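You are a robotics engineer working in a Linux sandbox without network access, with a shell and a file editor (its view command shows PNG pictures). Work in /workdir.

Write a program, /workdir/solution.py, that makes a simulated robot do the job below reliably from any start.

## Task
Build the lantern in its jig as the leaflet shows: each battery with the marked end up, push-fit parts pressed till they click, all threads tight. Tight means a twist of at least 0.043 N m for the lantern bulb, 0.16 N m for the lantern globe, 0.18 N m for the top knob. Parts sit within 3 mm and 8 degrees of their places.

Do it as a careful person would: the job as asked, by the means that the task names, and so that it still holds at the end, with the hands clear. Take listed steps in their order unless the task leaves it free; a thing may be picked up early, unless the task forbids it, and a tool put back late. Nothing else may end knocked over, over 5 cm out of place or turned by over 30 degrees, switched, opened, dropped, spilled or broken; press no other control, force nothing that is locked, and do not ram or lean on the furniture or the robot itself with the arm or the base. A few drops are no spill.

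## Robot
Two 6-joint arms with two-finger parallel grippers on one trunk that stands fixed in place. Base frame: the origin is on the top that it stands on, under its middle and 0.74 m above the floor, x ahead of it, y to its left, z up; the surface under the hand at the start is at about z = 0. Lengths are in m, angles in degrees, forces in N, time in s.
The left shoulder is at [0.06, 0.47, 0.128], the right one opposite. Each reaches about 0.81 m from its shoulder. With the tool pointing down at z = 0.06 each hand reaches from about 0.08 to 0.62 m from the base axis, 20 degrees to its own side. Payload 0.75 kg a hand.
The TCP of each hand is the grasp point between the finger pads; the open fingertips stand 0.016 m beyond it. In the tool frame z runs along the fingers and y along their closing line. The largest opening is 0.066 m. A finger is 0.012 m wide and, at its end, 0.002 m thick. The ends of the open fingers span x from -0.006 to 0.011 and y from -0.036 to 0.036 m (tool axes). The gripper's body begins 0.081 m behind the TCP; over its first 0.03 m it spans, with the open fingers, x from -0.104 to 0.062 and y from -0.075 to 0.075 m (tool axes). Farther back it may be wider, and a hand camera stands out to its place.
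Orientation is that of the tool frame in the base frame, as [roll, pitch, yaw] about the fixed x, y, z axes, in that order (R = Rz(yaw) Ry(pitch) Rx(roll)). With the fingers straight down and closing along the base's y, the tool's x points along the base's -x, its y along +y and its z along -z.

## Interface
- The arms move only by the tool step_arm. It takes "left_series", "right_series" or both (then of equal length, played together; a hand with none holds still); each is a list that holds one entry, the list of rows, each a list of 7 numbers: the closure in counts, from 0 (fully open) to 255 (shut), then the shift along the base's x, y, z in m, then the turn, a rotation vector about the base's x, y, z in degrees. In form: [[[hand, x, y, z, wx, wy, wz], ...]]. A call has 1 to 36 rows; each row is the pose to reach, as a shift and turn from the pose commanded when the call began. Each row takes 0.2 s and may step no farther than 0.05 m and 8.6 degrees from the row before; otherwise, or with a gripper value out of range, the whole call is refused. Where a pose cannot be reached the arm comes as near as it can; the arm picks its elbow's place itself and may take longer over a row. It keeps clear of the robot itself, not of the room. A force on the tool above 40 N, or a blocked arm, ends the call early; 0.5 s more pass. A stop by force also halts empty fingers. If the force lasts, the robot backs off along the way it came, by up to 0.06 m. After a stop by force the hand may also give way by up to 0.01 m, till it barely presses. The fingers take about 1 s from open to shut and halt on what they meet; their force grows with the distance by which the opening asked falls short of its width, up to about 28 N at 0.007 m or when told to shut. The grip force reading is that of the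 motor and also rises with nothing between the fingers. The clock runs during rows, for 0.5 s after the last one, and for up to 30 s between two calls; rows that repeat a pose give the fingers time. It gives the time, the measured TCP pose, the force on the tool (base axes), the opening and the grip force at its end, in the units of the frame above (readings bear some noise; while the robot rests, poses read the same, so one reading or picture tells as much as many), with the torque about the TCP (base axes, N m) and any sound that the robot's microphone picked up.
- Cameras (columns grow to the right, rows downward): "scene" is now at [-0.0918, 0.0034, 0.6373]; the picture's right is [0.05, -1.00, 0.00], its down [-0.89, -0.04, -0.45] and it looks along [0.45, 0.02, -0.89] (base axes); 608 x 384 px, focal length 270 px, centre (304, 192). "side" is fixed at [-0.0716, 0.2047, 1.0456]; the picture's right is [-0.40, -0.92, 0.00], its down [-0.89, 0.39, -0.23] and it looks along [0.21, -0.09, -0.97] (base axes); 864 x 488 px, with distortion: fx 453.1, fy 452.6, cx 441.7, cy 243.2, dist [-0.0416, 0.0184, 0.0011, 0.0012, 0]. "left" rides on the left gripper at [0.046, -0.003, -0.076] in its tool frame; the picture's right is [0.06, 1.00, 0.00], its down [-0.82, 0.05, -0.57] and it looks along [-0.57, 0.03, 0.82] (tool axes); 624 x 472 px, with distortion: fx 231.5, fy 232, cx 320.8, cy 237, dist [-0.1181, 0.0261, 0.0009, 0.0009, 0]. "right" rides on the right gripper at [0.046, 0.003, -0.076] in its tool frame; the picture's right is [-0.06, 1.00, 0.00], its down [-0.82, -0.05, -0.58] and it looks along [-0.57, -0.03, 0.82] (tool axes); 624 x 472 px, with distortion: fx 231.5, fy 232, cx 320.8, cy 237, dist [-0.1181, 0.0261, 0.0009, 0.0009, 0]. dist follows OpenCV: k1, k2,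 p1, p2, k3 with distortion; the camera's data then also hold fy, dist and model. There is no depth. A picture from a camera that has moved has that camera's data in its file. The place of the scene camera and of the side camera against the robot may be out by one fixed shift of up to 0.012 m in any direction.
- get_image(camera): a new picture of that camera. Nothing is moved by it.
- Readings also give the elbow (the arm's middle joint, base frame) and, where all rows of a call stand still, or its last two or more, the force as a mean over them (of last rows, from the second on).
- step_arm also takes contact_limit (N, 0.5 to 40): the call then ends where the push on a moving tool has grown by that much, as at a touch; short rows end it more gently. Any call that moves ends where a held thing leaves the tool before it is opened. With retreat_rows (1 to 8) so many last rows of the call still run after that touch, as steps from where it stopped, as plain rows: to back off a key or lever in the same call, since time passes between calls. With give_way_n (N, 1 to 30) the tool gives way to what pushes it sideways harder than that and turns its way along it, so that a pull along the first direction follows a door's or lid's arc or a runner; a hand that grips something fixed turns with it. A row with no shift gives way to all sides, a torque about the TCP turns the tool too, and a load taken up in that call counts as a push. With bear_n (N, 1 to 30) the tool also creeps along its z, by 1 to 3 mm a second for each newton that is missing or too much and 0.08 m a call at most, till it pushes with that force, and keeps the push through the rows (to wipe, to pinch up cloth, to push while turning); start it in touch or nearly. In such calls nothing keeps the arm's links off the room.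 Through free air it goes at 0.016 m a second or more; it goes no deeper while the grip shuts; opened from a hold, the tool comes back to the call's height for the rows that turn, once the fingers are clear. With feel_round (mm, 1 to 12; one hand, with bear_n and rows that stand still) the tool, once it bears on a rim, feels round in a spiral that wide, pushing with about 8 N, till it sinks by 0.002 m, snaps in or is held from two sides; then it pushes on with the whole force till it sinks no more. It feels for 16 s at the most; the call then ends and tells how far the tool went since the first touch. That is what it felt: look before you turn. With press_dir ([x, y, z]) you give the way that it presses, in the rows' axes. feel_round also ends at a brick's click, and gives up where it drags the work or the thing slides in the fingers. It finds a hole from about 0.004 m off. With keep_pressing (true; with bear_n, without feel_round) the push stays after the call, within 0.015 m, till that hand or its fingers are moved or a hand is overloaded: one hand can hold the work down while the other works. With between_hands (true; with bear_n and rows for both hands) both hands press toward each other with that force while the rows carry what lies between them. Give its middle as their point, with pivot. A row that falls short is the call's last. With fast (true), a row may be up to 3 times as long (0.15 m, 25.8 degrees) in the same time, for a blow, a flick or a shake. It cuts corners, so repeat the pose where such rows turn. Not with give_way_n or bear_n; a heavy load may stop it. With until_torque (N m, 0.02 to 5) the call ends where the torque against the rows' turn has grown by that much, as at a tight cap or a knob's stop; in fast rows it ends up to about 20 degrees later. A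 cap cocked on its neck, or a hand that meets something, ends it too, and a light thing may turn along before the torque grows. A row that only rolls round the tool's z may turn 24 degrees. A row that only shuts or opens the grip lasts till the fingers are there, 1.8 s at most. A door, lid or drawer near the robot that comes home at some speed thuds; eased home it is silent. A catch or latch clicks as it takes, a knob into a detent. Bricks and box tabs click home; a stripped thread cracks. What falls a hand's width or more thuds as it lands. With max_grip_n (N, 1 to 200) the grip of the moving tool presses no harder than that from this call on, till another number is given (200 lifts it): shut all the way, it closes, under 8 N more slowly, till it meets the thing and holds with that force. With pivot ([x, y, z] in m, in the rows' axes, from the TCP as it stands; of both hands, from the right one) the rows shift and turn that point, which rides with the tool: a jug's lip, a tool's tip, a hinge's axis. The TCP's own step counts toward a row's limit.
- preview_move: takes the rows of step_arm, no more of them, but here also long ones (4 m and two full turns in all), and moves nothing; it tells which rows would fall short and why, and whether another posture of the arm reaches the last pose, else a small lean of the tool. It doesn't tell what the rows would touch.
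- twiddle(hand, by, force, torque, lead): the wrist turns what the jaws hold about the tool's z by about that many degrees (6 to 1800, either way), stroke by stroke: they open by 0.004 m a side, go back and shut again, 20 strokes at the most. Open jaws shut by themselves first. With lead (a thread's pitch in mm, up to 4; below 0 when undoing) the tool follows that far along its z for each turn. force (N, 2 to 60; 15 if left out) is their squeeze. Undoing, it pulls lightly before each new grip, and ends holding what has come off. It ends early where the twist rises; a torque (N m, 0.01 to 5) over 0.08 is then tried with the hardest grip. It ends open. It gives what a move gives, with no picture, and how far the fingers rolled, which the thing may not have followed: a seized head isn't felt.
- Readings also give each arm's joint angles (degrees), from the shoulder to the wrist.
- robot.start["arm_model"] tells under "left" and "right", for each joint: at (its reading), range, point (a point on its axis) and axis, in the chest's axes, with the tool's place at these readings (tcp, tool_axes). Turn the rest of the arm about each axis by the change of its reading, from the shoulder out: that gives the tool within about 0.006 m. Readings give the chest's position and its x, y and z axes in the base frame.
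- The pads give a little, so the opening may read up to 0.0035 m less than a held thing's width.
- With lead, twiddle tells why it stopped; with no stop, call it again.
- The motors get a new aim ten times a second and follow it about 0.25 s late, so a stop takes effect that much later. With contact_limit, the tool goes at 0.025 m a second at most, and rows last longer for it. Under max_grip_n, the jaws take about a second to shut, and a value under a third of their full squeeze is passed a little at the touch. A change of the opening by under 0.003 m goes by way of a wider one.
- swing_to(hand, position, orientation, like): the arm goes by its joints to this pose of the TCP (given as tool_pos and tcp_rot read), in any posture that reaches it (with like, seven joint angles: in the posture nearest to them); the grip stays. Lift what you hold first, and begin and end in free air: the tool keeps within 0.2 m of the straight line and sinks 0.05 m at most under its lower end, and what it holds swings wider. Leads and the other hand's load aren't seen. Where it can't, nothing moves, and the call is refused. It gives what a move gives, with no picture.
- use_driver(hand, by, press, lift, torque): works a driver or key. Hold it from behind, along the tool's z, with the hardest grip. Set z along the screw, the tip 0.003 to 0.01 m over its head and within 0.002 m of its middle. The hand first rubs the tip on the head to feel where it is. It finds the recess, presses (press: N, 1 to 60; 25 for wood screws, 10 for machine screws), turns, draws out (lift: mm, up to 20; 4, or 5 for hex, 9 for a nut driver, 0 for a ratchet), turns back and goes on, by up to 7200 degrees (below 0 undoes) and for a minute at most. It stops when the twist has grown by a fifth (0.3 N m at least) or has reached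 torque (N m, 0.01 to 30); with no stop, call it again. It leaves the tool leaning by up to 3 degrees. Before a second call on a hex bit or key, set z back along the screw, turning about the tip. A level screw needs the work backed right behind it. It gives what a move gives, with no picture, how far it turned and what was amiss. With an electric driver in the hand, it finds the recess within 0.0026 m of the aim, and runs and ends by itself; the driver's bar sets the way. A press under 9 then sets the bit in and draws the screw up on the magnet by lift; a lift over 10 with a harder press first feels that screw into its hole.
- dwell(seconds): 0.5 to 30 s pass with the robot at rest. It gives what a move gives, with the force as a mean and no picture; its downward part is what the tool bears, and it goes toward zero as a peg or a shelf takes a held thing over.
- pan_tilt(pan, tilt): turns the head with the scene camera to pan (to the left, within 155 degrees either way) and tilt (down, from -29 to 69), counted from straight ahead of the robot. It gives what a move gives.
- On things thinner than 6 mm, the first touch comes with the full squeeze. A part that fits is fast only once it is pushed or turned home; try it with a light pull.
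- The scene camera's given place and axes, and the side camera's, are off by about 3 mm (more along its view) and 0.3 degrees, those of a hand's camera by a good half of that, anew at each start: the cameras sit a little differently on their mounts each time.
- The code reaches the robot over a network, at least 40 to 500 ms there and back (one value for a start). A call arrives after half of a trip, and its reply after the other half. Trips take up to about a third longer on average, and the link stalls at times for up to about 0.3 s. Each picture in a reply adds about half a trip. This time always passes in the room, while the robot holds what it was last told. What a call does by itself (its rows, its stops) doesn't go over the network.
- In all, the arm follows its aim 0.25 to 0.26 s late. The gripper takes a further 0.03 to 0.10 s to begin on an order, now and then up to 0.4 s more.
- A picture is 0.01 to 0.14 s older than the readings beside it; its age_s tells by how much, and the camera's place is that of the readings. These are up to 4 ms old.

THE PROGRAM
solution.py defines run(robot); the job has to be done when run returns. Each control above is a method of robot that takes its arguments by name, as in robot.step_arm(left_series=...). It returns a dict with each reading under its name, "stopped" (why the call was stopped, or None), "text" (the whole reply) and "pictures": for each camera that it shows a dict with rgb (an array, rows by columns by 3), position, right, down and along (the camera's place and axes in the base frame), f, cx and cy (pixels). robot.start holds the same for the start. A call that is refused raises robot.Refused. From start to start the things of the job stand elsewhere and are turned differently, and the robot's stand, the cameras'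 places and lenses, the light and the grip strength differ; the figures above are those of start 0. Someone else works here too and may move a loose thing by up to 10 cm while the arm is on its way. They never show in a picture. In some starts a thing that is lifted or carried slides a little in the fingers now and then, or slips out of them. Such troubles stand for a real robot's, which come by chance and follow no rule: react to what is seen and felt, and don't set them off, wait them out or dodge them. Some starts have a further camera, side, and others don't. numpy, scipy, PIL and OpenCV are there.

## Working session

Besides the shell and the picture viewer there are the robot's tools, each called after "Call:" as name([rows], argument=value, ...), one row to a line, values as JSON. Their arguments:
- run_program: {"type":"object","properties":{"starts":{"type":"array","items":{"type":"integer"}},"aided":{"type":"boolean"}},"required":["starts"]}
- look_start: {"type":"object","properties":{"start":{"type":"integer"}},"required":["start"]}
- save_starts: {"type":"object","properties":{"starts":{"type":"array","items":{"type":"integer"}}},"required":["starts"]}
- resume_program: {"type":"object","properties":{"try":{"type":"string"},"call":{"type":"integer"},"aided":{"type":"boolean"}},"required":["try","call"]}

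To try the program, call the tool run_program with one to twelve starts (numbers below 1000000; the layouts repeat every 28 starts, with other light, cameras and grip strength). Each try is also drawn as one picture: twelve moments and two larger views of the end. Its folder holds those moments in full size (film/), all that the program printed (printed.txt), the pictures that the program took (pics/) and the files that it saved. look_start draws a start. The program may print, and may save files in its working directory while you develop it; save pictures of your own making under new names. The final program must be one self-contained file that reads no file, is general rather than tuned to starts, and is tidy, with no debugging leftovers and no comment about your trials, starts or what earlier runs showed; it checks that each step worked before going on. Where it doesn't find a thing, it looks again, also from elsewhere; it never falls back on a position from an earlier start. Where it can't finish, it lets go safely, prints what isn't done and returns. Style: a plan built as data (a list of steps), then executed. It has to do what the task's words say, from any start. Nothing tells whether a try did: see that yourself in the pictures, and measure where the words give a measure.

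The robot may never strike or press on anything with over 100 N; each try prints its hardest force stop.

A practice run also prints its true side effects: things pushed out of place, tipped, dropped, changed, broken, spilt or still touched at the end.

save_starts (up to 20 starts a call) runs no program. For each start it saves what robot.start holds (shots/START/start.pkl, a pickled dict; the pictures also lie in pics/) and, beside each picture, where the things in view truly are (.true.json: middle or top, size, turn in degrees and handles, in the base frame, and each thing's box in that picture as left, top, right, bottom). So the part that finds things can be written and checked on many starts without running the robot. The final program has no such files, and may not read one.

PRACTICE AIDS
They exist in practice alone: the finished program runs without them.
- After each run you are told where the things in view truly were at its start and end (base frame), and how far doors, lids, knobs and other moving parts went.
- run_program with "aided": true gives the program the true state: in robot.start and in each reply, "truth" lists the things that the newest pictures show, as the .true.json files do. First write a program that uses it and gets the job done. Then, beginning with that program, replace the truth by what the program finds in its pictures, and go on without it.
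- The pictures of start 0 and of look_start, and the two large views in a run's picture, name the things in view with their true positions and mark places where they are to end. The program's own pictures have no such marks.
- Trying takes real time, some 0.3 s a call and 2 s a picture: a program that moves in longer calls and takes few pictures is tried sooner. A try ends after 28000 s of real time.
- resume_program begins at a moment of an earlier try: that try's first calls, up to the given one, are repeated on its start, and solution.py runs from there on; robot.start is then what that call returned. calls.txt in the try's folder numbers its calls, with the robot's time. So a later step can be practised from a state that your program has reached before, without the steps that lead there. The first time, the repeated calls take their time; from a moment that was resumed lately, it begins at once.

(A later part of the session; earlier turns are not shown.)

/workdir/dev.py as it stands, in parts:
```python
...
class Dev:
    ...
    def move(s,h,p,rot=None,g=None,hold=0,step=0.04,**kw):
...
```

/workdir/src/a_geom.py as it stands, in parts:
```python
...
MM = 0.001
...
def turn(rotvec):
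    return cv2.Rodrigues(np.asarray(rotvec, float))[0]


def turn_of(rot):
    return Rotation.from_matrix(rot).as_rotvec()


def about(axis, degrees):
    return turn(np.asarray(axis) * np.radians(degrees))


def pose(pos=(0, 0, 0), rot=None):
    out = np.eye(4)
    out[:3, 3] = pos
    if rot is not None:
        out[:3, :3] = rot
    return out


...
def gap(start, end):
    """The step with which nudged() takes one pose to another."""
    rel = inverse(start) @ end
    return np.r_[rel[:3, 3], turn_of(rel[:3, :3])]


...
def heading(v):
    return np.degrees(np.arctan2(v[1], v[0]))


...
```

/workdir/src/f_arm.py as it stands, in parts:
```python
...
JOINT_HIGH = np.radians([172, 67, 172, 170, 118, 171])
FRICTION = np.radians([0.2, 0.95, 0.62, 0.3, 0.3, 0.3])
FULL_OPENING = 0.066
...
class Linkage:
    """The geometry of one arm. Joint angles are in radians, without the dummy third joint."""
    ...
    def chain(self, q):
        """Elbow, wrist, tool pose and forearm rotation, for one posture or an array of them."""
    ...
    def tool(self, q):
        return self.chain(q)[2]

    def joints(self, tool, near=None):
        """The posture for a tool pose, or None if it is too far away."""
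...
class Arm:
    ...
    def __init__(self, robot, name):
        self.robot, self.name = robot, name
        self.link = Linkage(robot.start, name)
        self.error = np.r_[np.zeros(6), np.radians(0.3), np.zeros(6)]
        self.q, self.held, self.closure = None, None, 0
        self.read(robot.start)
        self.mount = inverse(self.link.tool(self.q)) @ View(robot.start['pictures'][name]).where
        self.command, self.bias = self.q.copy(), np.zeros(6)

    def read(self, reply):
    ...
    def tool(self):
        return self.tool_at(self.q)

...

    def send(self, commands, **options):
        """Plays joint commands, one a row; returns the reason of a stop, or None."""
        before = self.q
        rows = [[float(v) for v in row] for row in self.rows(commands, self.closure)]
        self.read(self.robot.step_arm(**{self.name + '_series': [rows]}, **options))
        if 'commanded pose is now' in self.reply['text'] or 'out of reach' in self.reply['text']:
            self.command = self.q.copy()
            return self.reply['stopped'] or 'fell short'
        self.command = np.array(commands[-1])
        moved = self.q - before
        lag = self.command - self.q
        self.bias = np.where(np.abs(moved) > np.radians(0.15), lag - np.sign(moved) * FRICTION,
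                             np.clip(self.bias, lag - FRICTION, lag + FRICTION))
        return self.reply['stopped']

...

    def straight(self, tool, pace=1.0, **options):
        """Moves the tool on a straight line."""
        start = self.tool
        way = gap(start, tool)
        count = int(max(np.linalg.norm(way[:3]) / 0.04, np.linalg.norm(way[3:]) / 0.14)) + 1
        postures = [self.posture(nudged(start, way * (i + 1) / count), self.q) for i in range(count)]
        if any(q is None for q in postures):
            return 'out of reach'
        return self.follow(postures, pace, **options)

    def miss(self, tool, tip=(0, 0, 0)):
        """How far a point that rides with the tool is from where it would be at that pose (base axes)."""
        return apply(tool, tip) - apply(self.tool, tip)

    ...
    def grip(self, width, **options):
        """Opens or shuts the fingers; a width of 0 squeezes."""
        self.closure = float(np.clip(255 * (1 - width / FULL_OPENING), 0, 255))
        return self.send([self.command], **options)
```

Call:
run_program(starts=[0,1,2], aided=true)

```text
start 0: the program ran to its end; ended at 210 s after 170 calls; force stops 0; side effects: none; picture: runs/009_start0/film.png
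truly, at the start (base frame, m): large battery middle [0.203, -0.061, 0.031], turned 83.0 degrees; large battery middle [0.096, 0.149, 0.031], turned 46.0 degrees; large battery middle [0.169, 0.167, 0.031], turned 113.0 degrees; large battery middle [0.277, 0.288, 0.031], turned -63.0 degrees; contact disc middle [0.083, 0.28, 0.008], turned 47.0 degrees; reflector cone middle [0.231, -0.199, 0.014], turned 151.0 degrees; diffuser tube middle [0.41, 0.03, 0.024], turned -138.0 degrees; globe gasket middle [0.407, 0.17, 0.004], turned 115.0 degrees; lantern hood middle [0.311, 0.433, 0.009], turned 146.0 degrees; sealing washer middle [0.259, -0.009, 0.004], turned -105.0 degrees; battery cover middle [0.39, 0.28, 0.045], turned -90.0 degrees; switch button middle [0.258, -0.12, 0.008], turned 47.0 degrees; lantern bulb middle [0.299, -0.277, 0.019], turned 102.0 degrees; lantern globe middle [0.153, 0.065, 0.062], turned 131.0 degrees; guard bar middle [0.322, -0.049, 0.058], turned -79.0 degrees; guard bar middle [0.331, -0.094, 0.058], turned -79.0 degrees
truly, at the end (base frame, m): large battery middle [0.203, -0.061, 0.031], turned 83.0 degrees; large battery middle [0.096, 0.149, 0.031], turned 46.0 degrees; large battery middle [0.169, 0.167, 0.031], turned 113.0 degrees; large battery middle [0.277, 0.288, 0.031], turned -63.0 degrees; contact disc middle [0.083, 0.28, 0.008], turned 47.0 degrees; reflector cone middle [0.231, -0.199, 0.014], turned 151.0 degrees; diffuser tube middle [0.41, 0.03, 0.024], turned -138.0 degrees; globe gasket middle [0.407, 0.17, 0.004], turned 115.0 degrees; lantern hood middle [0.311, 0.433, 0.009], turned 146.0 degrees; sealing washer middle [0.259, -0.009, 0.004], turned -105.0 degrees; battery cover middle [0.39, 0.28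, 0.045], turned -90.0 degrees; switch button middle [0.258, -0.12, 0.008], turned 47.0 degrees; lantern bulb middle [0.299, -0.277, 0.019], turned 102.0 degrees; lantern globe middle [0.153, 0.065, 0.062], turned 131.0 degrees; guard bar middle [0.322, -0.049, 0.058], turned -79.0 degrees; guard bar middle [0.331, -0.094, 0.058], turned -79.0 degrees

start 1: the program ran to its end; ended at 223 s after 170 calls; force stops 0; side effects: none; picture: runs/009_start1/film.png
truly, at the start (base frame, m): large battery middle [0.159, 0.267, 0.031], turned -146.0 degrees; large battery middle [-0.013, 0.291, 0.031], turned 32.0 degrees; large battery middle [0.253, 0.245, 0.031], turned -98.0 degrees; large battery middle [0.221, 0.328, 0.031], turned 99.0 degrees; contact disc middle [0.35, 0.455, 0.008], turned 10.0 degrees; reflector cone middle [0.156, -0.162, 0.014], turned -8.0 degrees; diffuser tube middle [0.261, -0.243, 0.024], turned 19.0 degrees; globe gasket middle [0.429, 0.123, 0.004], turned 95.0 degrees; lantern hood middle [0.486, 0.415, 0.009], turned -173.0 degrees; sealing washer middle [0.142, -0.036, 0.004], turned 17.0 degrees; battery cover middle [0.362, 0.269, 0.045], turned 77.0 degrees; switch button middle [0.45, -0.252, 0.008], turned 126.0 degrees; lantern bulb middle [0.198, -0.002, 0.019], turned 124.0 degrees; lantern globe middle [0.136, 0.161, 0.062], turned 61.0 degrees; guard bar middle [0.356, -0.045, 0.058], turned -84.0 degrees; guard bar middle [0.36, -0.09, 0.058], turned -84.0 degrees
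truly, at the end (base frame, m): large battery middle [0.159, 0.267, 0.031], turned -146.0 degrees; large battery middle [-0.013, 0.291, 0.031], turned 32.0 degrees; large battery middle [0.253, 0.245, 0.031], turned -98.0 degrees; large battery middle [0.221, 0.328, 0.031], turned 99.0 degrees; contact disc middle [0.35, 0.455, 0.008], turned 10.0 degrees; reflector cone middle [0.156, -0.162, 0.014], turned -8.0 degrees; diffuser tube middle [0.261, -0.243, 0.024], turned 19.0 degrees; globe gasket middle [0.429, 0.123, 0.004], turned 95.0 degrees; lantern hood middle [0.486, 0.415, 0.009], turned -173.0 degrees; sealing washer middle [0.142, -0.036, 0.004], turned 17.0 degrees; battery cover middle [0.362, 0.269, 0.045], turned 77.0 degrees; switch button middle [0.45, -0.252, 0.008], turned 126.0 degrees; lantern bulb middle [0.198, -0.002, 0.019], turned 124.0 degrees; lantern globe middle [0.136, 0.161, 0.062], turned 61.0 degrees; guard bar middle [0.356, -0.045, 0.058], turned -84.0 degrees; guard bar middle [0.36, -0.09, 0.058], turned -84.0 degrees

start 2: the program ran to its end; ended at 215 s after 170 calls; force stops 0; side effects: none; picture: runs/009_start2/film.png
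truly, at the start (base frame, m): large battery middle [0.253, -0.043, 0.031], turned -126.0 degrees; large battery middle [0.244, 0.324, 0.031], turned 152.0 degrees; large battery middle [0.471, 0.042, 0.031], turned -5.0 degrees; large battery middle [0.497, 0.392, 0.031], turned 76.0 degrees; contact disc middle [0.225, 0.452, 0.008], turned 5.0 degrees; reflector cone middle [0.483, -0.185, 0.014], turned -145.0 degrees; diffuser tube middle [0.307, -0.127, 0.024], turned -1.0 degrees; globe gasket middle [0.185, 0.217, 0.004], turned 59.0 degrees; lantern hood middle [0.368, 0.437, 0.009], turned -76.0 degrees; sealing washer middle [0.19, -0.254, 0.004], turned 66.0 degrees; battery cover middle [0.358, 0.266, 0.045], turned -83.0 degrees; switch button middle [0.224, 0.044, 0.008], turned -9.0 degrees; lantern bulb middle [0.17, 0.149, 0.019], turned 68.0 degrees; lantern globe middle [0.093, -0.041, 0.062], turned 177.0 degrees; guard bar middle [0.398, -0.047, 0.058], turned -100.0 degrees; guard bar middle [0.39, -0.091, 0.058], turned -100.0 degrees
truly, at the end (base frame, m): large battery middle [0.253, -0.043, 0.031], turned -126.0 degrees; large battery middle [0.244, 0.324, 0.031], turned 152.0 degrees; large battery middle [0.471, 0.042, 0.031], turned -5.0 degrees; large battery middle [0.497, 0.392, 0.031], turned 76.0 degrees; contact disc middle [0.225, 0.452, 0.008], turned 5.0 degrees; reflector cone middle [0.483, -0.185, 0.014], turned -145.0 degrees; diffuser tube middle [0.307, -0.127, 0.024], turned -1.0 degrees; globe gasket middle [0.185, 0.217, 0.004], turned 59.0 degrees; lantern hood middle [0.368, 0.437, 0.009], turned -76.0 degrees; sealing washer middle [0.19, -0.254, 0.004], turned 66.0 degrees; battery cover middle [0.358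, 0.266, 0.045], turned -83.0 degrees; switch button middle [0.224, 0.044, 0.008], turned -9.0 degrees; lantern bulb middle [0.17, 0.149, 0.019], turned 68.0 degrees; lantern globe middle [0.093, -0.041, 0.062], turned 177.0 degrees; guard bar middle [0.398, -0.047, 0.058], turned -100.0 degrees; guard bar middle [0.39, -0.091, 0.058], turned -100.0 degrees
```

```bash
cd /workdir; cat > id1.py <<'EOF'
from geo0 import *
def blocks(run):
    D=pickle.load(open(f'runs/{run}/log.pkl','rb')); S=D['sends']; out=[]; cur=[]
    for s in S:
        if cur and (s['arm']!=cur[-1]['arm'] or np.abs(s['cmds'][-1]-cur[-1]['cmds'][-1]).max()>.15):
            if len(cur)>30: out.append(cur)
            cur=[]
        cur.append(s)
    return out+[cur]
def prep(B):
    # command time series per call (dt=.02), ending at the reading
    T=[]
    for a,b in zip(B,B[1:]):
        n=len(b['cmds']); dur=b['clock']-a['clock']; wait=max(dur-.2*n-.5,0)
        t=np.arange(0,dur,.02); knots=wait+.2*np.arange(n+1)
        T.append((t,knots,np.degrees(np.vstack([a['cmds'][-1],b['cmds']])),np.degrees(a['q']),np.degrees(b['q'])))
    return T
def sim(T,j,b,F,ts,tf,delay):
    n=max(len(t[0]) for t in T); C=np.zeros((len(T),n)); M=np.zeros((len(T),n))
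    for i,(t,k,c,q0,q1) in enumerate(T): C[i,:len(t)]=np.interp(t-delay,k,c[:,j]); M[i,:len(t)]=1
    q=np.array([t[3][j] for t in T])
    for i in range(n):
        e=C[:,i]-b-q; inn=np.clip(e,-F,F); q=q+M[:,i]*(inn*(1-np.exp(-.02/ts))+(e-inn)*(1-np.exp(-.02/tf)))
    return q-np.array([t[4][j] for t in T])
if __name__=='__main__':
  for run in ('009_start0','009_start1','009_start2'):
    for B in blocks(run):
        T=prep(B[1:]); o=[]
        for j in range(6):
            b0=np.mean([t[2][-1,j]-t[4][j] for t in T])
            s=least_squares(lambda x:sim(T,j,x[0],x[1],np.exp(x[2]),np.exp(x[3]),.12),[b0,.4,.5,-2.2],bounds=([-9,0,-2,-4],[9,2,4,0]))
            o.append('%5.2f F%.2f ts%4.1f tf%.2f r%.3f'%(s.x[0],s.x[1],np.exp(s.x[2]),np.exp(s.x[3]),np.sqrt(np.mean(s.fun**2))))
        print(run[4:],B[0]['arm'][0],'|'.join(o))
EOF
python3 id1.py
```

```text
start0 l  0.25 F0.17 ts10.1 tf0.02 r0.052|-0.45 F1.05 ts54.6 tf0.17 r0.089|-0.43 F0.45 ts54.6 tf0.26 r0.150|-0.49 F0.15 ts12.0 tf0.10 r0.106| 0.02 F0.19 ts 1.7 tf0.39 r0.144| 0.21 F0.16 ts20.0 tf0.10 r0.105
start0 l  1.04 F0.13 ts54.6 tf0.02 r0.111|-0.16 F0.59 ts20.0 tf0.14 r0.088| 0.46 F0.53 ts 7.2 tf0.02 r0.069|-0.96 F0.13 ts54.6 tf0.23 r0.072|-1.03 F0.22 ts 3.5 tf0.17 r0.097| 1.04 F0.24 ts54.6 tf0.02 r0.184
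start0 r  0.51 F0.19 ts12.3 tf0.05 r0.059|-0.08 F1.10 ts21.9 tf0.32 r0.042| 0.34 F0.54 ts 7.0 tf0.12 r0.118|-1.13 F0.11 ts54.6 tf0.02 r0.105|-0.86 F0.24 ts46.8 tf0.04 r0.118| 0.53 F0.24 ts22.6 tf0.21 r0.089
start1 l  0.15 F0.13 ts39.5 tf0.23 r0.094|-0.53 F1.11 ts34.0 tf0.02 r0.099|-0.76 F0.47 ts14.6 tf0.02 r0.196|-0.34 F0.20 ts54.6 tf0.09 r0.113| 0.34 F0.15 ts36.9 tf0.37 r0.171| 0.13 F0.16 ts 6.4 tf0.02 r0.145
start1 l  0.58 F0.09 ts54.6 tf0.13 r0.187|-0.14 F0.53 ts25.3 tf0.17 r0.120| 0.14 F0.49 ts 3.4 tf0.02 r0.135|-0.70 F0.11 ts54.6 tf0.05 r0.104|-0.68 F0.19 ts 8.6 tf0.22 r0.115| 0.69 F0.10 ts54.1 tf0.14 r0.223
start1 r  0.11 F0.12 ts54.6 tf0.19 r0.067|-0.51 F1.00 ts54.6 tf0.21 r0.093|-0.24 F0.39 ts10.5 tf0.22 r0.175| 0.06 F0.13 ts54.1 tf0.27 r0.103| 0.19 F0.37 ts 1.2 tf0.06 r0.146| 0.20 F0.20 ts 1.9 tf0.10 r0.104
start2 l -0.04 F0.20 ts 4.6 tf0.13 r0.056|-0.36 F1.22 ts25.9 tf0.02 r0.044|-0.60 F0.38 ts22.1 tf0.25 r0.136|-0.07 F0.24 ts 1.3 tf0.03 r0.086| 0.31 F0.18 ts 5.0 tf0.19 r0.142|-0.09 F0.18 ts 8.3 tf0.16 r0.114
start2 l  0.75 F0.33 ts 2.1 tf0.02 r0.137| 0.14 F0.63 ts41.9 tf0.04 r0.093| 0.30 F0.46 ts 7.1 tf0.02 r0.078|-0.88 F0.32 ts 2.9 tf0.14 r0.085|-0.76 F0.21 ts54.3 tf0.20 r0.101| 0.71 F0.22 ts51.7 tf0.22 r0.217
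start2 r -0.03 F0.20 ts 7.5 tf0.06 r0.063|-0.52 F1.18 ts18.3 tf0.05 r0.076|-0.12 F0.40 ts 7.2 tf0.02 r0.174| 0.09 F0.13 ts 5.2 tf0.18 r0.084| 0.15 F0.24 ts 3.0 tf0.16 r0.144|-0.08 F0.16 ts49.5 tf0.27 r0.119
```

```bash
cd /workdir; cat > t.py <<'EOF'
from id1 import *
B=blocks('009_start1')[1]; c0=np.degrees(B[1]['cmds'][-1])
b=np.mean([np.degrees(s['cmds'][-1]-s['q']) for s in B],0)
for s,p in zip(B[1:32],B): print(len(s['cmds']),'%.2f'%(s['clock']-p['clock']),'c',np.degrees(s['cmds'][-1])-c0,'q',np.degrees(s['q'])-c0+b,'lag',np.degrees(s['cmds'][-1]-s['q'])-b)
EOF
python3 t.py
```

```text
1 1.10 c [0. 0. 0. 0. 0. 0.] q [-0.09  0.42 -0.27 -0.22 -0.28  0.11] lag [ 0.09 -0.42  0.27  0.22  0.28 -0.11]
1 0.80 c [0. 0. 0. 0. 0. 0.] q [-0.03  0.44 -0.27 -0.23 -0.16 -0.03] lag [ 0.03 -0.44  0.27  0.23  0.16  0.03]
3 1.30 c [-0.82  1.02 -0.74 -0.7  -1.46  0.55] q [-0.91  0.82 -0.59 -0.52 -1.02  0.11] lag [ 0.09  0.2  -0.15 -0.18 -0.44  0.44]
3 1.20 c [-0.5   1.83 -0.98 -0.23 -0.83  0.56] q [-0.39  2.01 -0.65 -0.07 -0.7   0.47] lag [-0.11 -0.18 -0.33 -0.16 -0.13  0.09]
4 1.50 c [-0.44  1.66 -0.94 -0.3  -0.82 -0.41] q [-0.07  1.86 -0.75 -0.43 -1.18 -0.07] lag [-0.37 -0.2  -0.19  0.13  0.35 -0.34]
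1 1.10 c [-0.02  1.4  -1.44 -0.96  0.04  0.54] q [-0.24  1.86 -0.92 -0.71 -0.26  0.27] lag [ 0.21 -0.46 -0.52 -0.25  0.3   0.27]
1 0.90 c [-0.02  1.4  -1.44 -0.96  0.04  0.54] q [-0.06  1.81 -0.96 -0.92 -0.25  0.56] lag [ 0.04 -0.41 -0.48 -0.04  0.3  -0.02]
3 1.20 c [-0.56  1.01  0.38 -1.17 -0.56 -1.14] q [-0.62  1.41  0.16 -1.02 -0.47 -1.2 ] lag [ 0.06 -0.4   0.22 -0.15 -0.09  0.06]
3 1.30 c [-0.76  0.77  0.4  -0.66 -0.33 -1.13] q [-0.87  1.03  0.24 -0.64 -0.34 -1.17] lag [ 0.11 -0.25  0.17 -0.02  0.01  0.04]
4 1.40 c [-0.53  1.4  -0.83 -0.76 -0.9  -0.34] q [-0.22  1.05 -0.68 -0.75 -0.82 -0.19] lag [-0.31  0.35 -0.15 -0.01 -0.08 -0.16]
1 0.90 c [-0.47  2.53 -0.48 -0.46 -0.1  -0.85] q [-0.27  2.07 -0.65 -0.6  -0.29 -0.67] lag [-0.2   0.45  0.17  0.14  0.19 -0.18]
1 0.90 c [-0.47  2.53 -0.48 -0.46 -0.1  -0.85] q [-0.23  2.11 -0.62 -0.61 -0.22 -0.73] lag [-0.24  0.42  0.14  0.15  0.12 -0.12]
3 1.20 c [-0.15  1.71 -1.05  0.19 -0.12 -0.81] q [-0.21  2.15 -0.7   0.03 -0.19 -0.75] lag [ 0.06 -0.45 -0.35  0.16  0.07 -0.05]
3 1.30 c [-0.51  2.31 -1.4   0.04 -0.62 -0.68] q [-0.46  2.39 -1.38 -0.03 -0.61 -0.49] lag [-0.05 -0.08 -0.02  0.08 -0.01 -0.18]
4 1.40 c [-0.52  2.   -1.04 -0.45 -0.51 -0.15] q [-0.34  2.42 -1.66 -0.82 -0.37 -0.02] lag [-0.18 -0.42  0.62  0.37 -0.15 -0.13]
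1 0.90 c [-0.16  2.27 -0.06 -0.99 -0.54  0.25] q [ 0.01  2.44 -0.6  -0.98 -0.39  0.33] lag [-0.17 -0.17  0.55 -0.01 -0.15 -0.08]
1 0.90 c [-0.16  2.27 -0.06 -0.99 -0.54  0.25] q [ 0.08  2.4  -0.52 -0.98 -0.43  0.4 ] lag [-0.24 -0.13  0.46 -0.01 -0.11 -0.14]
3 1.20 c [ 0.08  1.24 -1.46 -1.44 -1.16  0.21] q [ 0.12  1.8  -1.29 -1.15 -0.64  0.36] lag [-0.04 -0.56 -0.17 -0.3  -0.52 -0.15]
3 1.30 c [-0.49  0.81 -1.4  -0.98 -1.09  0.3 ] q [-0.55  1.   -1.3  -0.87 -0.73  0.29] lag [ 0.06 -0.19 -0.1  -0.11 -0.36  0.01]
4 1.40 c [-0.32  1.7  -0.91 -0.83 -0.96 -0.16] q [-0.11  1.55 -0.85 -0.73 -0.51 -0.19] lag [-0.21  0.15 -0.07 -0.1  -0.45  0.03]
1 0.90 c [-0.97  0.88 -1.49 -0.12 -1.03 -1.05] q [-0.65  1.46 -0.94 -0.17 -0.91 -0.76] lag [-0.32 -0.58 -0.55  0.05 -0.12 -0.29]
1 0.90 c [-0.97  0.88 -1.49 -0.12 -1.03 -1.05] q [-0.71  1.46 -0.99 -0.09 -0.91 -0.82] lag [-0.27 -0.57 -0.49 -0.03 -0.11 -0.23]
3 1.20 c [ 0.07  2.3  -1.09 -0.6  -0.82  0.38] q [ 0.44  1.8  -1.11 -0.8  -0.86  0.86] lag [-0.37  0.51  0.02  0.21  0.04 -0.49]
5 1.70 c [ 0.07  2.3  -1.09 -0.6  -0.82  0.38] q [ 0.44  1.8  -1.09 -0.8  -0.88  0.86] lag [-0.37  0.5   0.    0.21  0.06 -0.49]
15 3.70 c [ 0.07  2.3  -1.09 -0.6  -0.82  0.38] q [ 0.4   1.84 -1.1  -0.74 -0.84  0.82] lag [-0.33  0.46  0.01  0.14  0.01 -0.44]
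3 1.20 c [-0.42  1.78 -0.93 -0.64 -0.71  0.04] q [-0.61  1.82 -1.08 -0.67 -0.48 -0.2 ] lag [ 0.2  -0.04  0.15  0.03 -0.23  0.24]
4 1.50 c [-0.5   1.98 -0.48 -0.29 -1.03 -0.12] q [-0.43  1.91 -1.06 -0.59 -0.64 -0.23] lag [-0.07  0.07  0.58  0.3  -0.38  0.11]
1 0.90 c [ 0.13  2.87 -0.29 -0.25 -0.37 -0.16] q [-0.01  2.46 -0.75 -0.39 -0.5  -0.23] lag [0.14 0.41 0.46 0.14 0.12 0.06]
1 0.80 c [ 0.13  2.87 -0.29 -0.25 -0.37 -0.16] q [ 0.13  2.43 -0.65 -0.39 -0.57 -0.19] lag [0.   0.44 0.36 0.14 0.19 0.03]
3 1.30 c [-0.85  2.61 -1.37 -0.32 -1.03 -0.82] q [-0.95  2.41 -1.05 -0.26 -0.76 -0.78] lag [ 0.1   0.2  -0.32 -0.06 -0.27 -0.04]
3 1.30 c [-0.85  1.34 -1.66 -0.84 -1.28 -0.26] q [-0.84  0.93 -1.34 -0.92 -1.47 -0.07] lag [-0.01  0.4  -0.32  0.08  0.2  -0.18]
```

```bash
cd /workdir; cat > t.py <<'EOF'
from id1 import *
st=pickle.load(open('runs/009_start0/log.pkl','rb'))['start']
for run in ('009_start0','009_start1','009_start2'):
  for B in blocks(run):
    lk=Linkage(st,B[0]['arm']); T=prep(B[1:]); R=[]
    for j,F in enumerate([.16,1.1 if B[0]['q'][1]>0 else .58,.47,.16,.2,.18]):
        r=least_squares(lambda x:sim(T,j,x[0],x[1],np.exp(x[2]),.12,.12),[0,F,2],bounds=([-9,F*.7,0],[9,F*1.3,4])).fun; R.append(np.radians(r))
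    R=np.array(R).T; q=B[5]['q']; t0=lk.tool(q); rad=about(Z,heading(t0[:3,3]-lk.shoulder))
    E=np.array([np.r_[(lk.tool(q+r)[:3,3]-t0[:3,3])@rad/MM,np.degrees(turn_of(lk.tool(q+r)[:3,:3]@t0[:3,:3].T))@rad] for r in R])
    hold=np.array([np.abs(t[2]-t[2][0]).max()<1e-6 for t in T])
    m=E[~hold]
    print(run[4:],B[0]['arm'][0],'move rms',m.std(0),'hold rms',E[hold].std(0),'autocorr',np.array([np.corrcoef(m[1:,i],m[:-1,i])[0,1] for i in range(6)]))
    if run=='009_start1' and q[1]<0:
        for t,e,s in list(zip(T,E,B[2:]))[:22]: print(len(t[2])-1,(lk.tool(np.radians(t[2][-1]))[:3,3]-lk.tool(np.radians(t[2][0]))[:3,3])@rad/MM,e[:3],lk.tool(np.radians(t[2][-1]))[:3,3]/MM,lk.tool(np.radians(t[4]))[:3,3]/MM)
EOF
python3 t.py
```

```text
start0 l move rms [0.52 0.42 0.83 0.11 0.18 0.1 ] hold rms [0.46 0.3  0.67 0.08 0.14 0.07] autocorr [-0.09  0.27 -0.16 -0.18 -0.17  0.15]
start0 l move rms [0.44 0.45 0.47 0.08 0.13 0.14] hold rms [0.28 0.22 0.29 0.05 0.06 0.13] autocorr [-0.18  0.07 -0.06  0.2  -0.23 -0.21]
start0 r move rms [0.45 0.42 0.71 0.11 0.14 0.1 ] hold rms [0.22 0.25 0.29 0.09 0.07 0.07] autocorr [ 0.11 -0.19  0.01 -0.17  0.07 -0.04]
start1 l move rms [0.71 0.7  0.91 0.12 0.18 0.11] hold rms [0.51 0.41 0.48 0.1  0.16 0.08] autocorr [ 0.15  0.29 -0.07  0.17  0.1  -0.4 ]
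start1 l move rms [0.57 0.59 0.65 0.11 0.14 0.11] hold rms [0.25 0.4  0.43 0.06 0.11 0.09] autocorr [0.37 0.26 0.11 0.05 0.17 0.09]
1 [0. 0. 0.] [-0.27 -0.24 -0.19] [188.52 306.55 207.73] [189.6 306.3 208. ]
3 [9.18 5.56 0.41] [-0.75 -0.68  0.02] [198.59 302.86 208.15] [195.9 305.4 208.4]
3 [-0.13 -2.84 -1.86] [-0.11 -0.02  0.79] [196.29 301.19 206.28] [193.7 302.6 204.3]
4 [-0.39  0.    0.45] [-0.52  1.06 -0.3 ] [196.05 301.5  206.73] [194.9 301.2 205.4]
1 [-1.55  0.72  3.52] [-0.33 -0.07  0.22] [195.64 303.16 210.26] [194.5 304.2 206.2]
1 [0. 0. 0.] [-0.15 -0.12  0.27] [195.64 303.16 210.26] [194.6 304.2 206.6]
3 [-5.24  2.68 -8.19] [ 0.16 -0.65  0.23] [194.47 308.92 202.07] [193.9 308.8 202.2]
3 [-1.19 -1.04  0.73] [-0.15 -0.65 -0.33] [192.91 309.2  202.79] [192.8 309.5 203.2]
4 [ 7.42 -0.42  4.28] [-0.13  0.22 -0.37] [197.21 303.15 207.07] [194.5 304.3 208. ]
1 [-2.58 -1.32 -6.11] [-0.23  0.29  0.62] [194.57 304.34 200.97] [193.9 304.5 204. ]
1 [0. 0. 0.] [ 0.05  0.18 -0.04] [194.57 304.34 200.97] [193.6 304.7 203.7]
3 [ 1.18 -3.42  6.11] [-0.06 -0.1   0.19] [192.63 301.28 207.07] [192. 303. 204.]
3 [ 3.85  1.89 -0.41] [-0.07  0.28 -0.46] [196.52 299.46 206.66] [195.7 300.4 206.7]
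4 [-2.16  1.72 -0.72] [-0.27 -0.51 -1.05] [196.51 302.22 205.94] [197.6 301.7 208. ]
1 [-3.28  0.5  -6.21] [-0.6   0.55 -0.62] [194.85 305.1  199.73] [194.5 304.2 202.4]
1 [0. 0. 0.] [-0.63  0.34 -0.83] [194.85 305.1  199.73] [194.2 304.2 202.1]
3 [ 6.03  0.72 11.46] [-0.17  1.08 -1.39] [199.18 300.83 211.19] [196.3 302.3 208.4]
3 [-1.1   0.53  1.28] [0.62 0.05 0.15] [198.91 302.03 212.47] [197.  303.9 211.5]
4 [-0.98 -1.16 -6.03] [-0.95  0.98  0.03] [197.39 302.06 206.44] [194.3 303.8 207. ]
1 [1.19 0.03 6.22] [-0.27  0.87  0.46] [198.16 301.15 212.66] [195.4 302.6 207.9]
1 [0. 0. 0.] [0.21 0.73 0.61] [198.16 301.15 212.66] [195.5 302.4 208.2]
3 [-0.16 -2.33 -7.59] [-0.21  0.56 -0.1 ] [196.24 299.83 205.07] [194.5 300.7 207.5]
start1 r move rms [0.57 0.53 0.89 0.11 0.17 0.12] hold rms [0.23 0.27 0.36 0.11 0.08 0.08] autocorr [ 0.22  0.17  0.06  0.1  -0.03 -0.14]
start2 l move rms [0.51 0.41 0.82 0.09 0.15 0.09] hold rms [0.32 0.34 0.32 0.08 0.1  0.12] autocorr [ 0.16  0.23 -0.05  0.09  0.01  0.06]
start2 l move rms [0.35 0.37 0.49 0.11 0.13 0.16] hold rms [0.26 0.35 0.3  0.04 0.1  0.1 ] autocorr [ 0.01 -0.02  0.18 -0.03 -0.12 -0.23]
start2 r move rms [0.56 0.55 0.97 0.09 0.16 0.14] hold rms [0.41 0.19 0.52 0.06 0.1  0.05] autocorr [ 0.16  0.07  0.29  0.01  0.05 -0.33]
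```

```bash
cd /workdir; cat > t.py <<'EOF'
from id1 import *
for run in ('009_start0','009_start1','009_start2','008_start0'):
    D=pickle.load(open(f'runs/{run}/log.pkl','rb')); st=D['start']; lk=Linkage(st,'left')
    S=[s for s in D['sends'] if s['arm']=='left'][:140 if run[:3]=='009' else 27]
    def f(x):
        out=[]
        for a,b in zip(S,S[1:]):
            t=lk.tool(b['cmds'][-1]); t=pose(t[:3,3]+x[:3]*MM,t[:3,:3]@turn(np.radians(x[3:6]))); c=lk.joints(t,b['q'])
            e,w,_,_=lk.chain(b['q']); r=np.linalg.norm((w-lk.shoulder)[:2]); r3=np.linalg.norm((w-e)[:2])
            F=np.array([x[6],x[7]*r+x[14],x[8],x[9],x[10],x[11]]); sag=np.array([0,x[12]*r,x[13]*r3,0,0,0]); d=np.degrees(b['q']-a['q'])
            mono=(np.abs(d)>.3)&((len(b['cmds'])<2)|(np.abs(b['cmds'][-1]-b['cmds'][len(b['cmds'])//2-1]).max()<1e-6)|(len(b['cmds'])>6))
            out.append(mono*(np.degrees(c-b['q'])-sag-np.sign(d)*F))
        return np.r_[np.ravel(out),x[14]*.1,x[12:14]*.05]
    s=least_squares(f,np.r_[np.zeros(6),.16,2.6,.47,.16,.2,.2,0,0,0],loss='soft_l1',f_scale=.2); r=s.fun[:-3].reshape(-1,6)
    print(run,'off',s.x[:6],'F',s.x[6:12],'sag',s.x[12:],'rms',np.sqrt((r**2).sum(0)/(r!=0).sum(0)),st['left_tcp_rot'])
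EOF
python3 t.py
```

```text
009_start0 off [ 0.22  0.75  6.23  0.49 -0.82 -0.06] F [0.13 0.62 0.48 0.14 0.22 0.15] sag [-1.95 -1.93  0.44] rms [0.12 0.16 0.14 0.09 0.16 0.19] [179.6, -0.5, 179.9]
009_start1 off [-1.18  1.05  3.59  0.32 -0.59  0.03] F [0.04 2.78 0.42 0.16 0.18 0.09] sag [-2.85 -0.83 -0.11] rms [0.2  0.18 0.22 0.15 0.22 0.24] [179.7, -0.4, -180.0]
009_start2 off [-0.52  0.24  6.27  0.12 -1.07 -0.02] F [0.14 0.45 0.39 0.16 0.17 0.16] sag [-1.97 -1.6   0.53] rms [0.15 0.1  0.17 0.11 0.16 0.17] [-180.0, -0.7, -180.0]
008_start0 off [ 0.88 -0.95  5.48  0.56 -0.8  -0.02] F [ 0.13 -2.89  0.5   0.16  0.12  0.21] sag [-1.33 -2.55  1.61] rms [0.09 0.08 0.1  0.12 0.15 0.2 ] [179.6, -0.5, 179.9]
```

```bash
cd /workdir
python3 - <<'EOF'
s=open('/workdir/src/f_arm.py').read()
s=s.replace("FRICTION = np.radians([0.2, 0.95, 0.62, 0.3, 0.3, 0.3])","FRICTION, FRICTION_PER_REACH = np.radians([0.13, 0.1, 0.46, 0.13, 0.19, 0.15]), np.radians([0, 2.25, 0, 0, 0, 0])")
s=s.replace("self.q, self.held, self.closure = None, None, 0","self.held, self.in_hand, self.closure = None, None, 0")
s=s.replace("self.command, self.bias = self.q.copy(), np.zeros(6)","self.command, self.trust = self.q.copy(), 0.0")
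a=s.index("    def send(self"); b=s.index("    def straight(self")
s=s[:a]+'''    def friction(self, q):
        """By how much each joint's command has to lead for the joint to move."""
        return FRICTION + FRICTION_PER_REACH * np.linalg.norm((self.link.chain(q)[1] - self.link.shoulder)[:2])

    def send(self, commands, **options):
        """Plays joint commands, one a row; returns the reason of a stop, or None."""
        rows = [[float(v) for v in row] for row in self.rows(commands, self.closure)]
        self.read(self.robot.step_arm(**{self.name + '_series': [rows]}, **options))
        self.command = np.array(commands[-1])
        if 'commanded pose is now' in self.reply['text'] or 'out of reach' in self.reply['text']:
            self.forget_command()
            return self.reply['stopped'] or 'fell short'
        return self.reply['stopped']

    def forget_command(self):
        self.command, self.trust = self.q.copy(), 0.0

    def follow(self, postures, pace=1.0, free=True, **options):
        """Runs through postures on straight lines in joint space; in free air it learns from the miss."""
        def lead(before, goal, at):
            return np.sign(goal - before) * (np.abs(goal - before) > np.radians(0.05)) * self.friction(at)

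        start, commands = self.q, [self.command]
        aims = [goal + lead(before, goal, goal) for before, goal in zip([start] + list(postures), postures)]
        if free and np.abs(postures[0] - start).max() > 0.01:
            aims.insert(0, start + lead(start, postures[0], start))
        for aim in aims:
            tools = self.link.tool(np.linspace(commands[-1], aim, 11))
            steps = np.array([gap(a, b) for a, b in zip(tools, tools[1:])]) * 10
            size = max(np.linalg.norm(steps[:, :3], axis=1).max() / 0.046, np.linalg.norm(steps[:, 3:], axis=1).max() / 0.14)
            commands += list(np.linspace(commands[-1], aim, int(size / pace) + 2)[1:])
        commands += [aims[-1]] * (np.abs(commands[-1] - commands[-2]).max() > 0.04)
        for i in range(1, len(commands), 30):
            stopped = self.send(commands[i:i + 30], **options)
            if stopped:
                return stopped
        if free:
            self.trust *= np.exp(-np.abs(self.q - start).max() / 0.5)
            moved = np.abs(postures[-1] - ([start] + list(postures))[-2]) > np.radians(0.05)
            self.command = self.command - moved * (postures[-1] - self.q) / (1.2 + self.trust)
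            self.trust = min(self.trust + 1, 2.0)
        return None

'''+s[b:]
s=s.replace("return self.send([self.command], **options)","self.command = self.command if self.pressing else self.command\n        return self.send([self.command], **options)".split('\n')[1].strip())
open('/workdir/src/f_arm.py','w').write(s)
EOF
sed -n '/def straight/,$p' src/f_arm.py
```

```text
    def straight(self, tool, pace=1.0, **options):
        """Moves the tool on a straight line."""
        start = self.tool
        way = gap(start, tool)
        count = int(max(np.linalg.norm(way[:3]) / 0.04, np.linalg.norm(way[3:]) / 0.14)) + 1
        postures = [self.posture(nudged(start, way * (i + 1) / count), self.q) for i in range(count)]
        if any(q is None for q in postures):
            return 'out of reach'
        return self.follow(postures, pace, **options)

    def miss(self, tool, tip=(0, 0, 0)):
        """How far a point that rides with the tool is from where it would be at that pose (base axes)."""
        return apply(tool, tip) - apply(self.tool, tip)

    def settle(self, tool, tip=(0, 0, 0), across=0.3 * MM, height=1.0 * MM, degrees=0.4, tries=6):
        """Nudges the joints till the tip is at its place; tells whether it got there."""
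        for attempt in range(tries + 1):
            miss = self.miss(tool, tip)
            lean = np.degrees(np.linalg.norm(gap(self.tool, tool)[3:]))
            if np.linalg.norm(miss[:2]) < across and abs(miss[2]) < height and lean < degrees:
                return True
            if attempt == tries or self.straight(tool):
                return False

    def grip(self, width, **options):
        """Opens or shuts the fingers; a width of 0 squeezes."""
        self.closure = float(np.clip(255 * (1 - width / FULL_OPENING), 0, 255))
        return self.send([self.command], **options)
```

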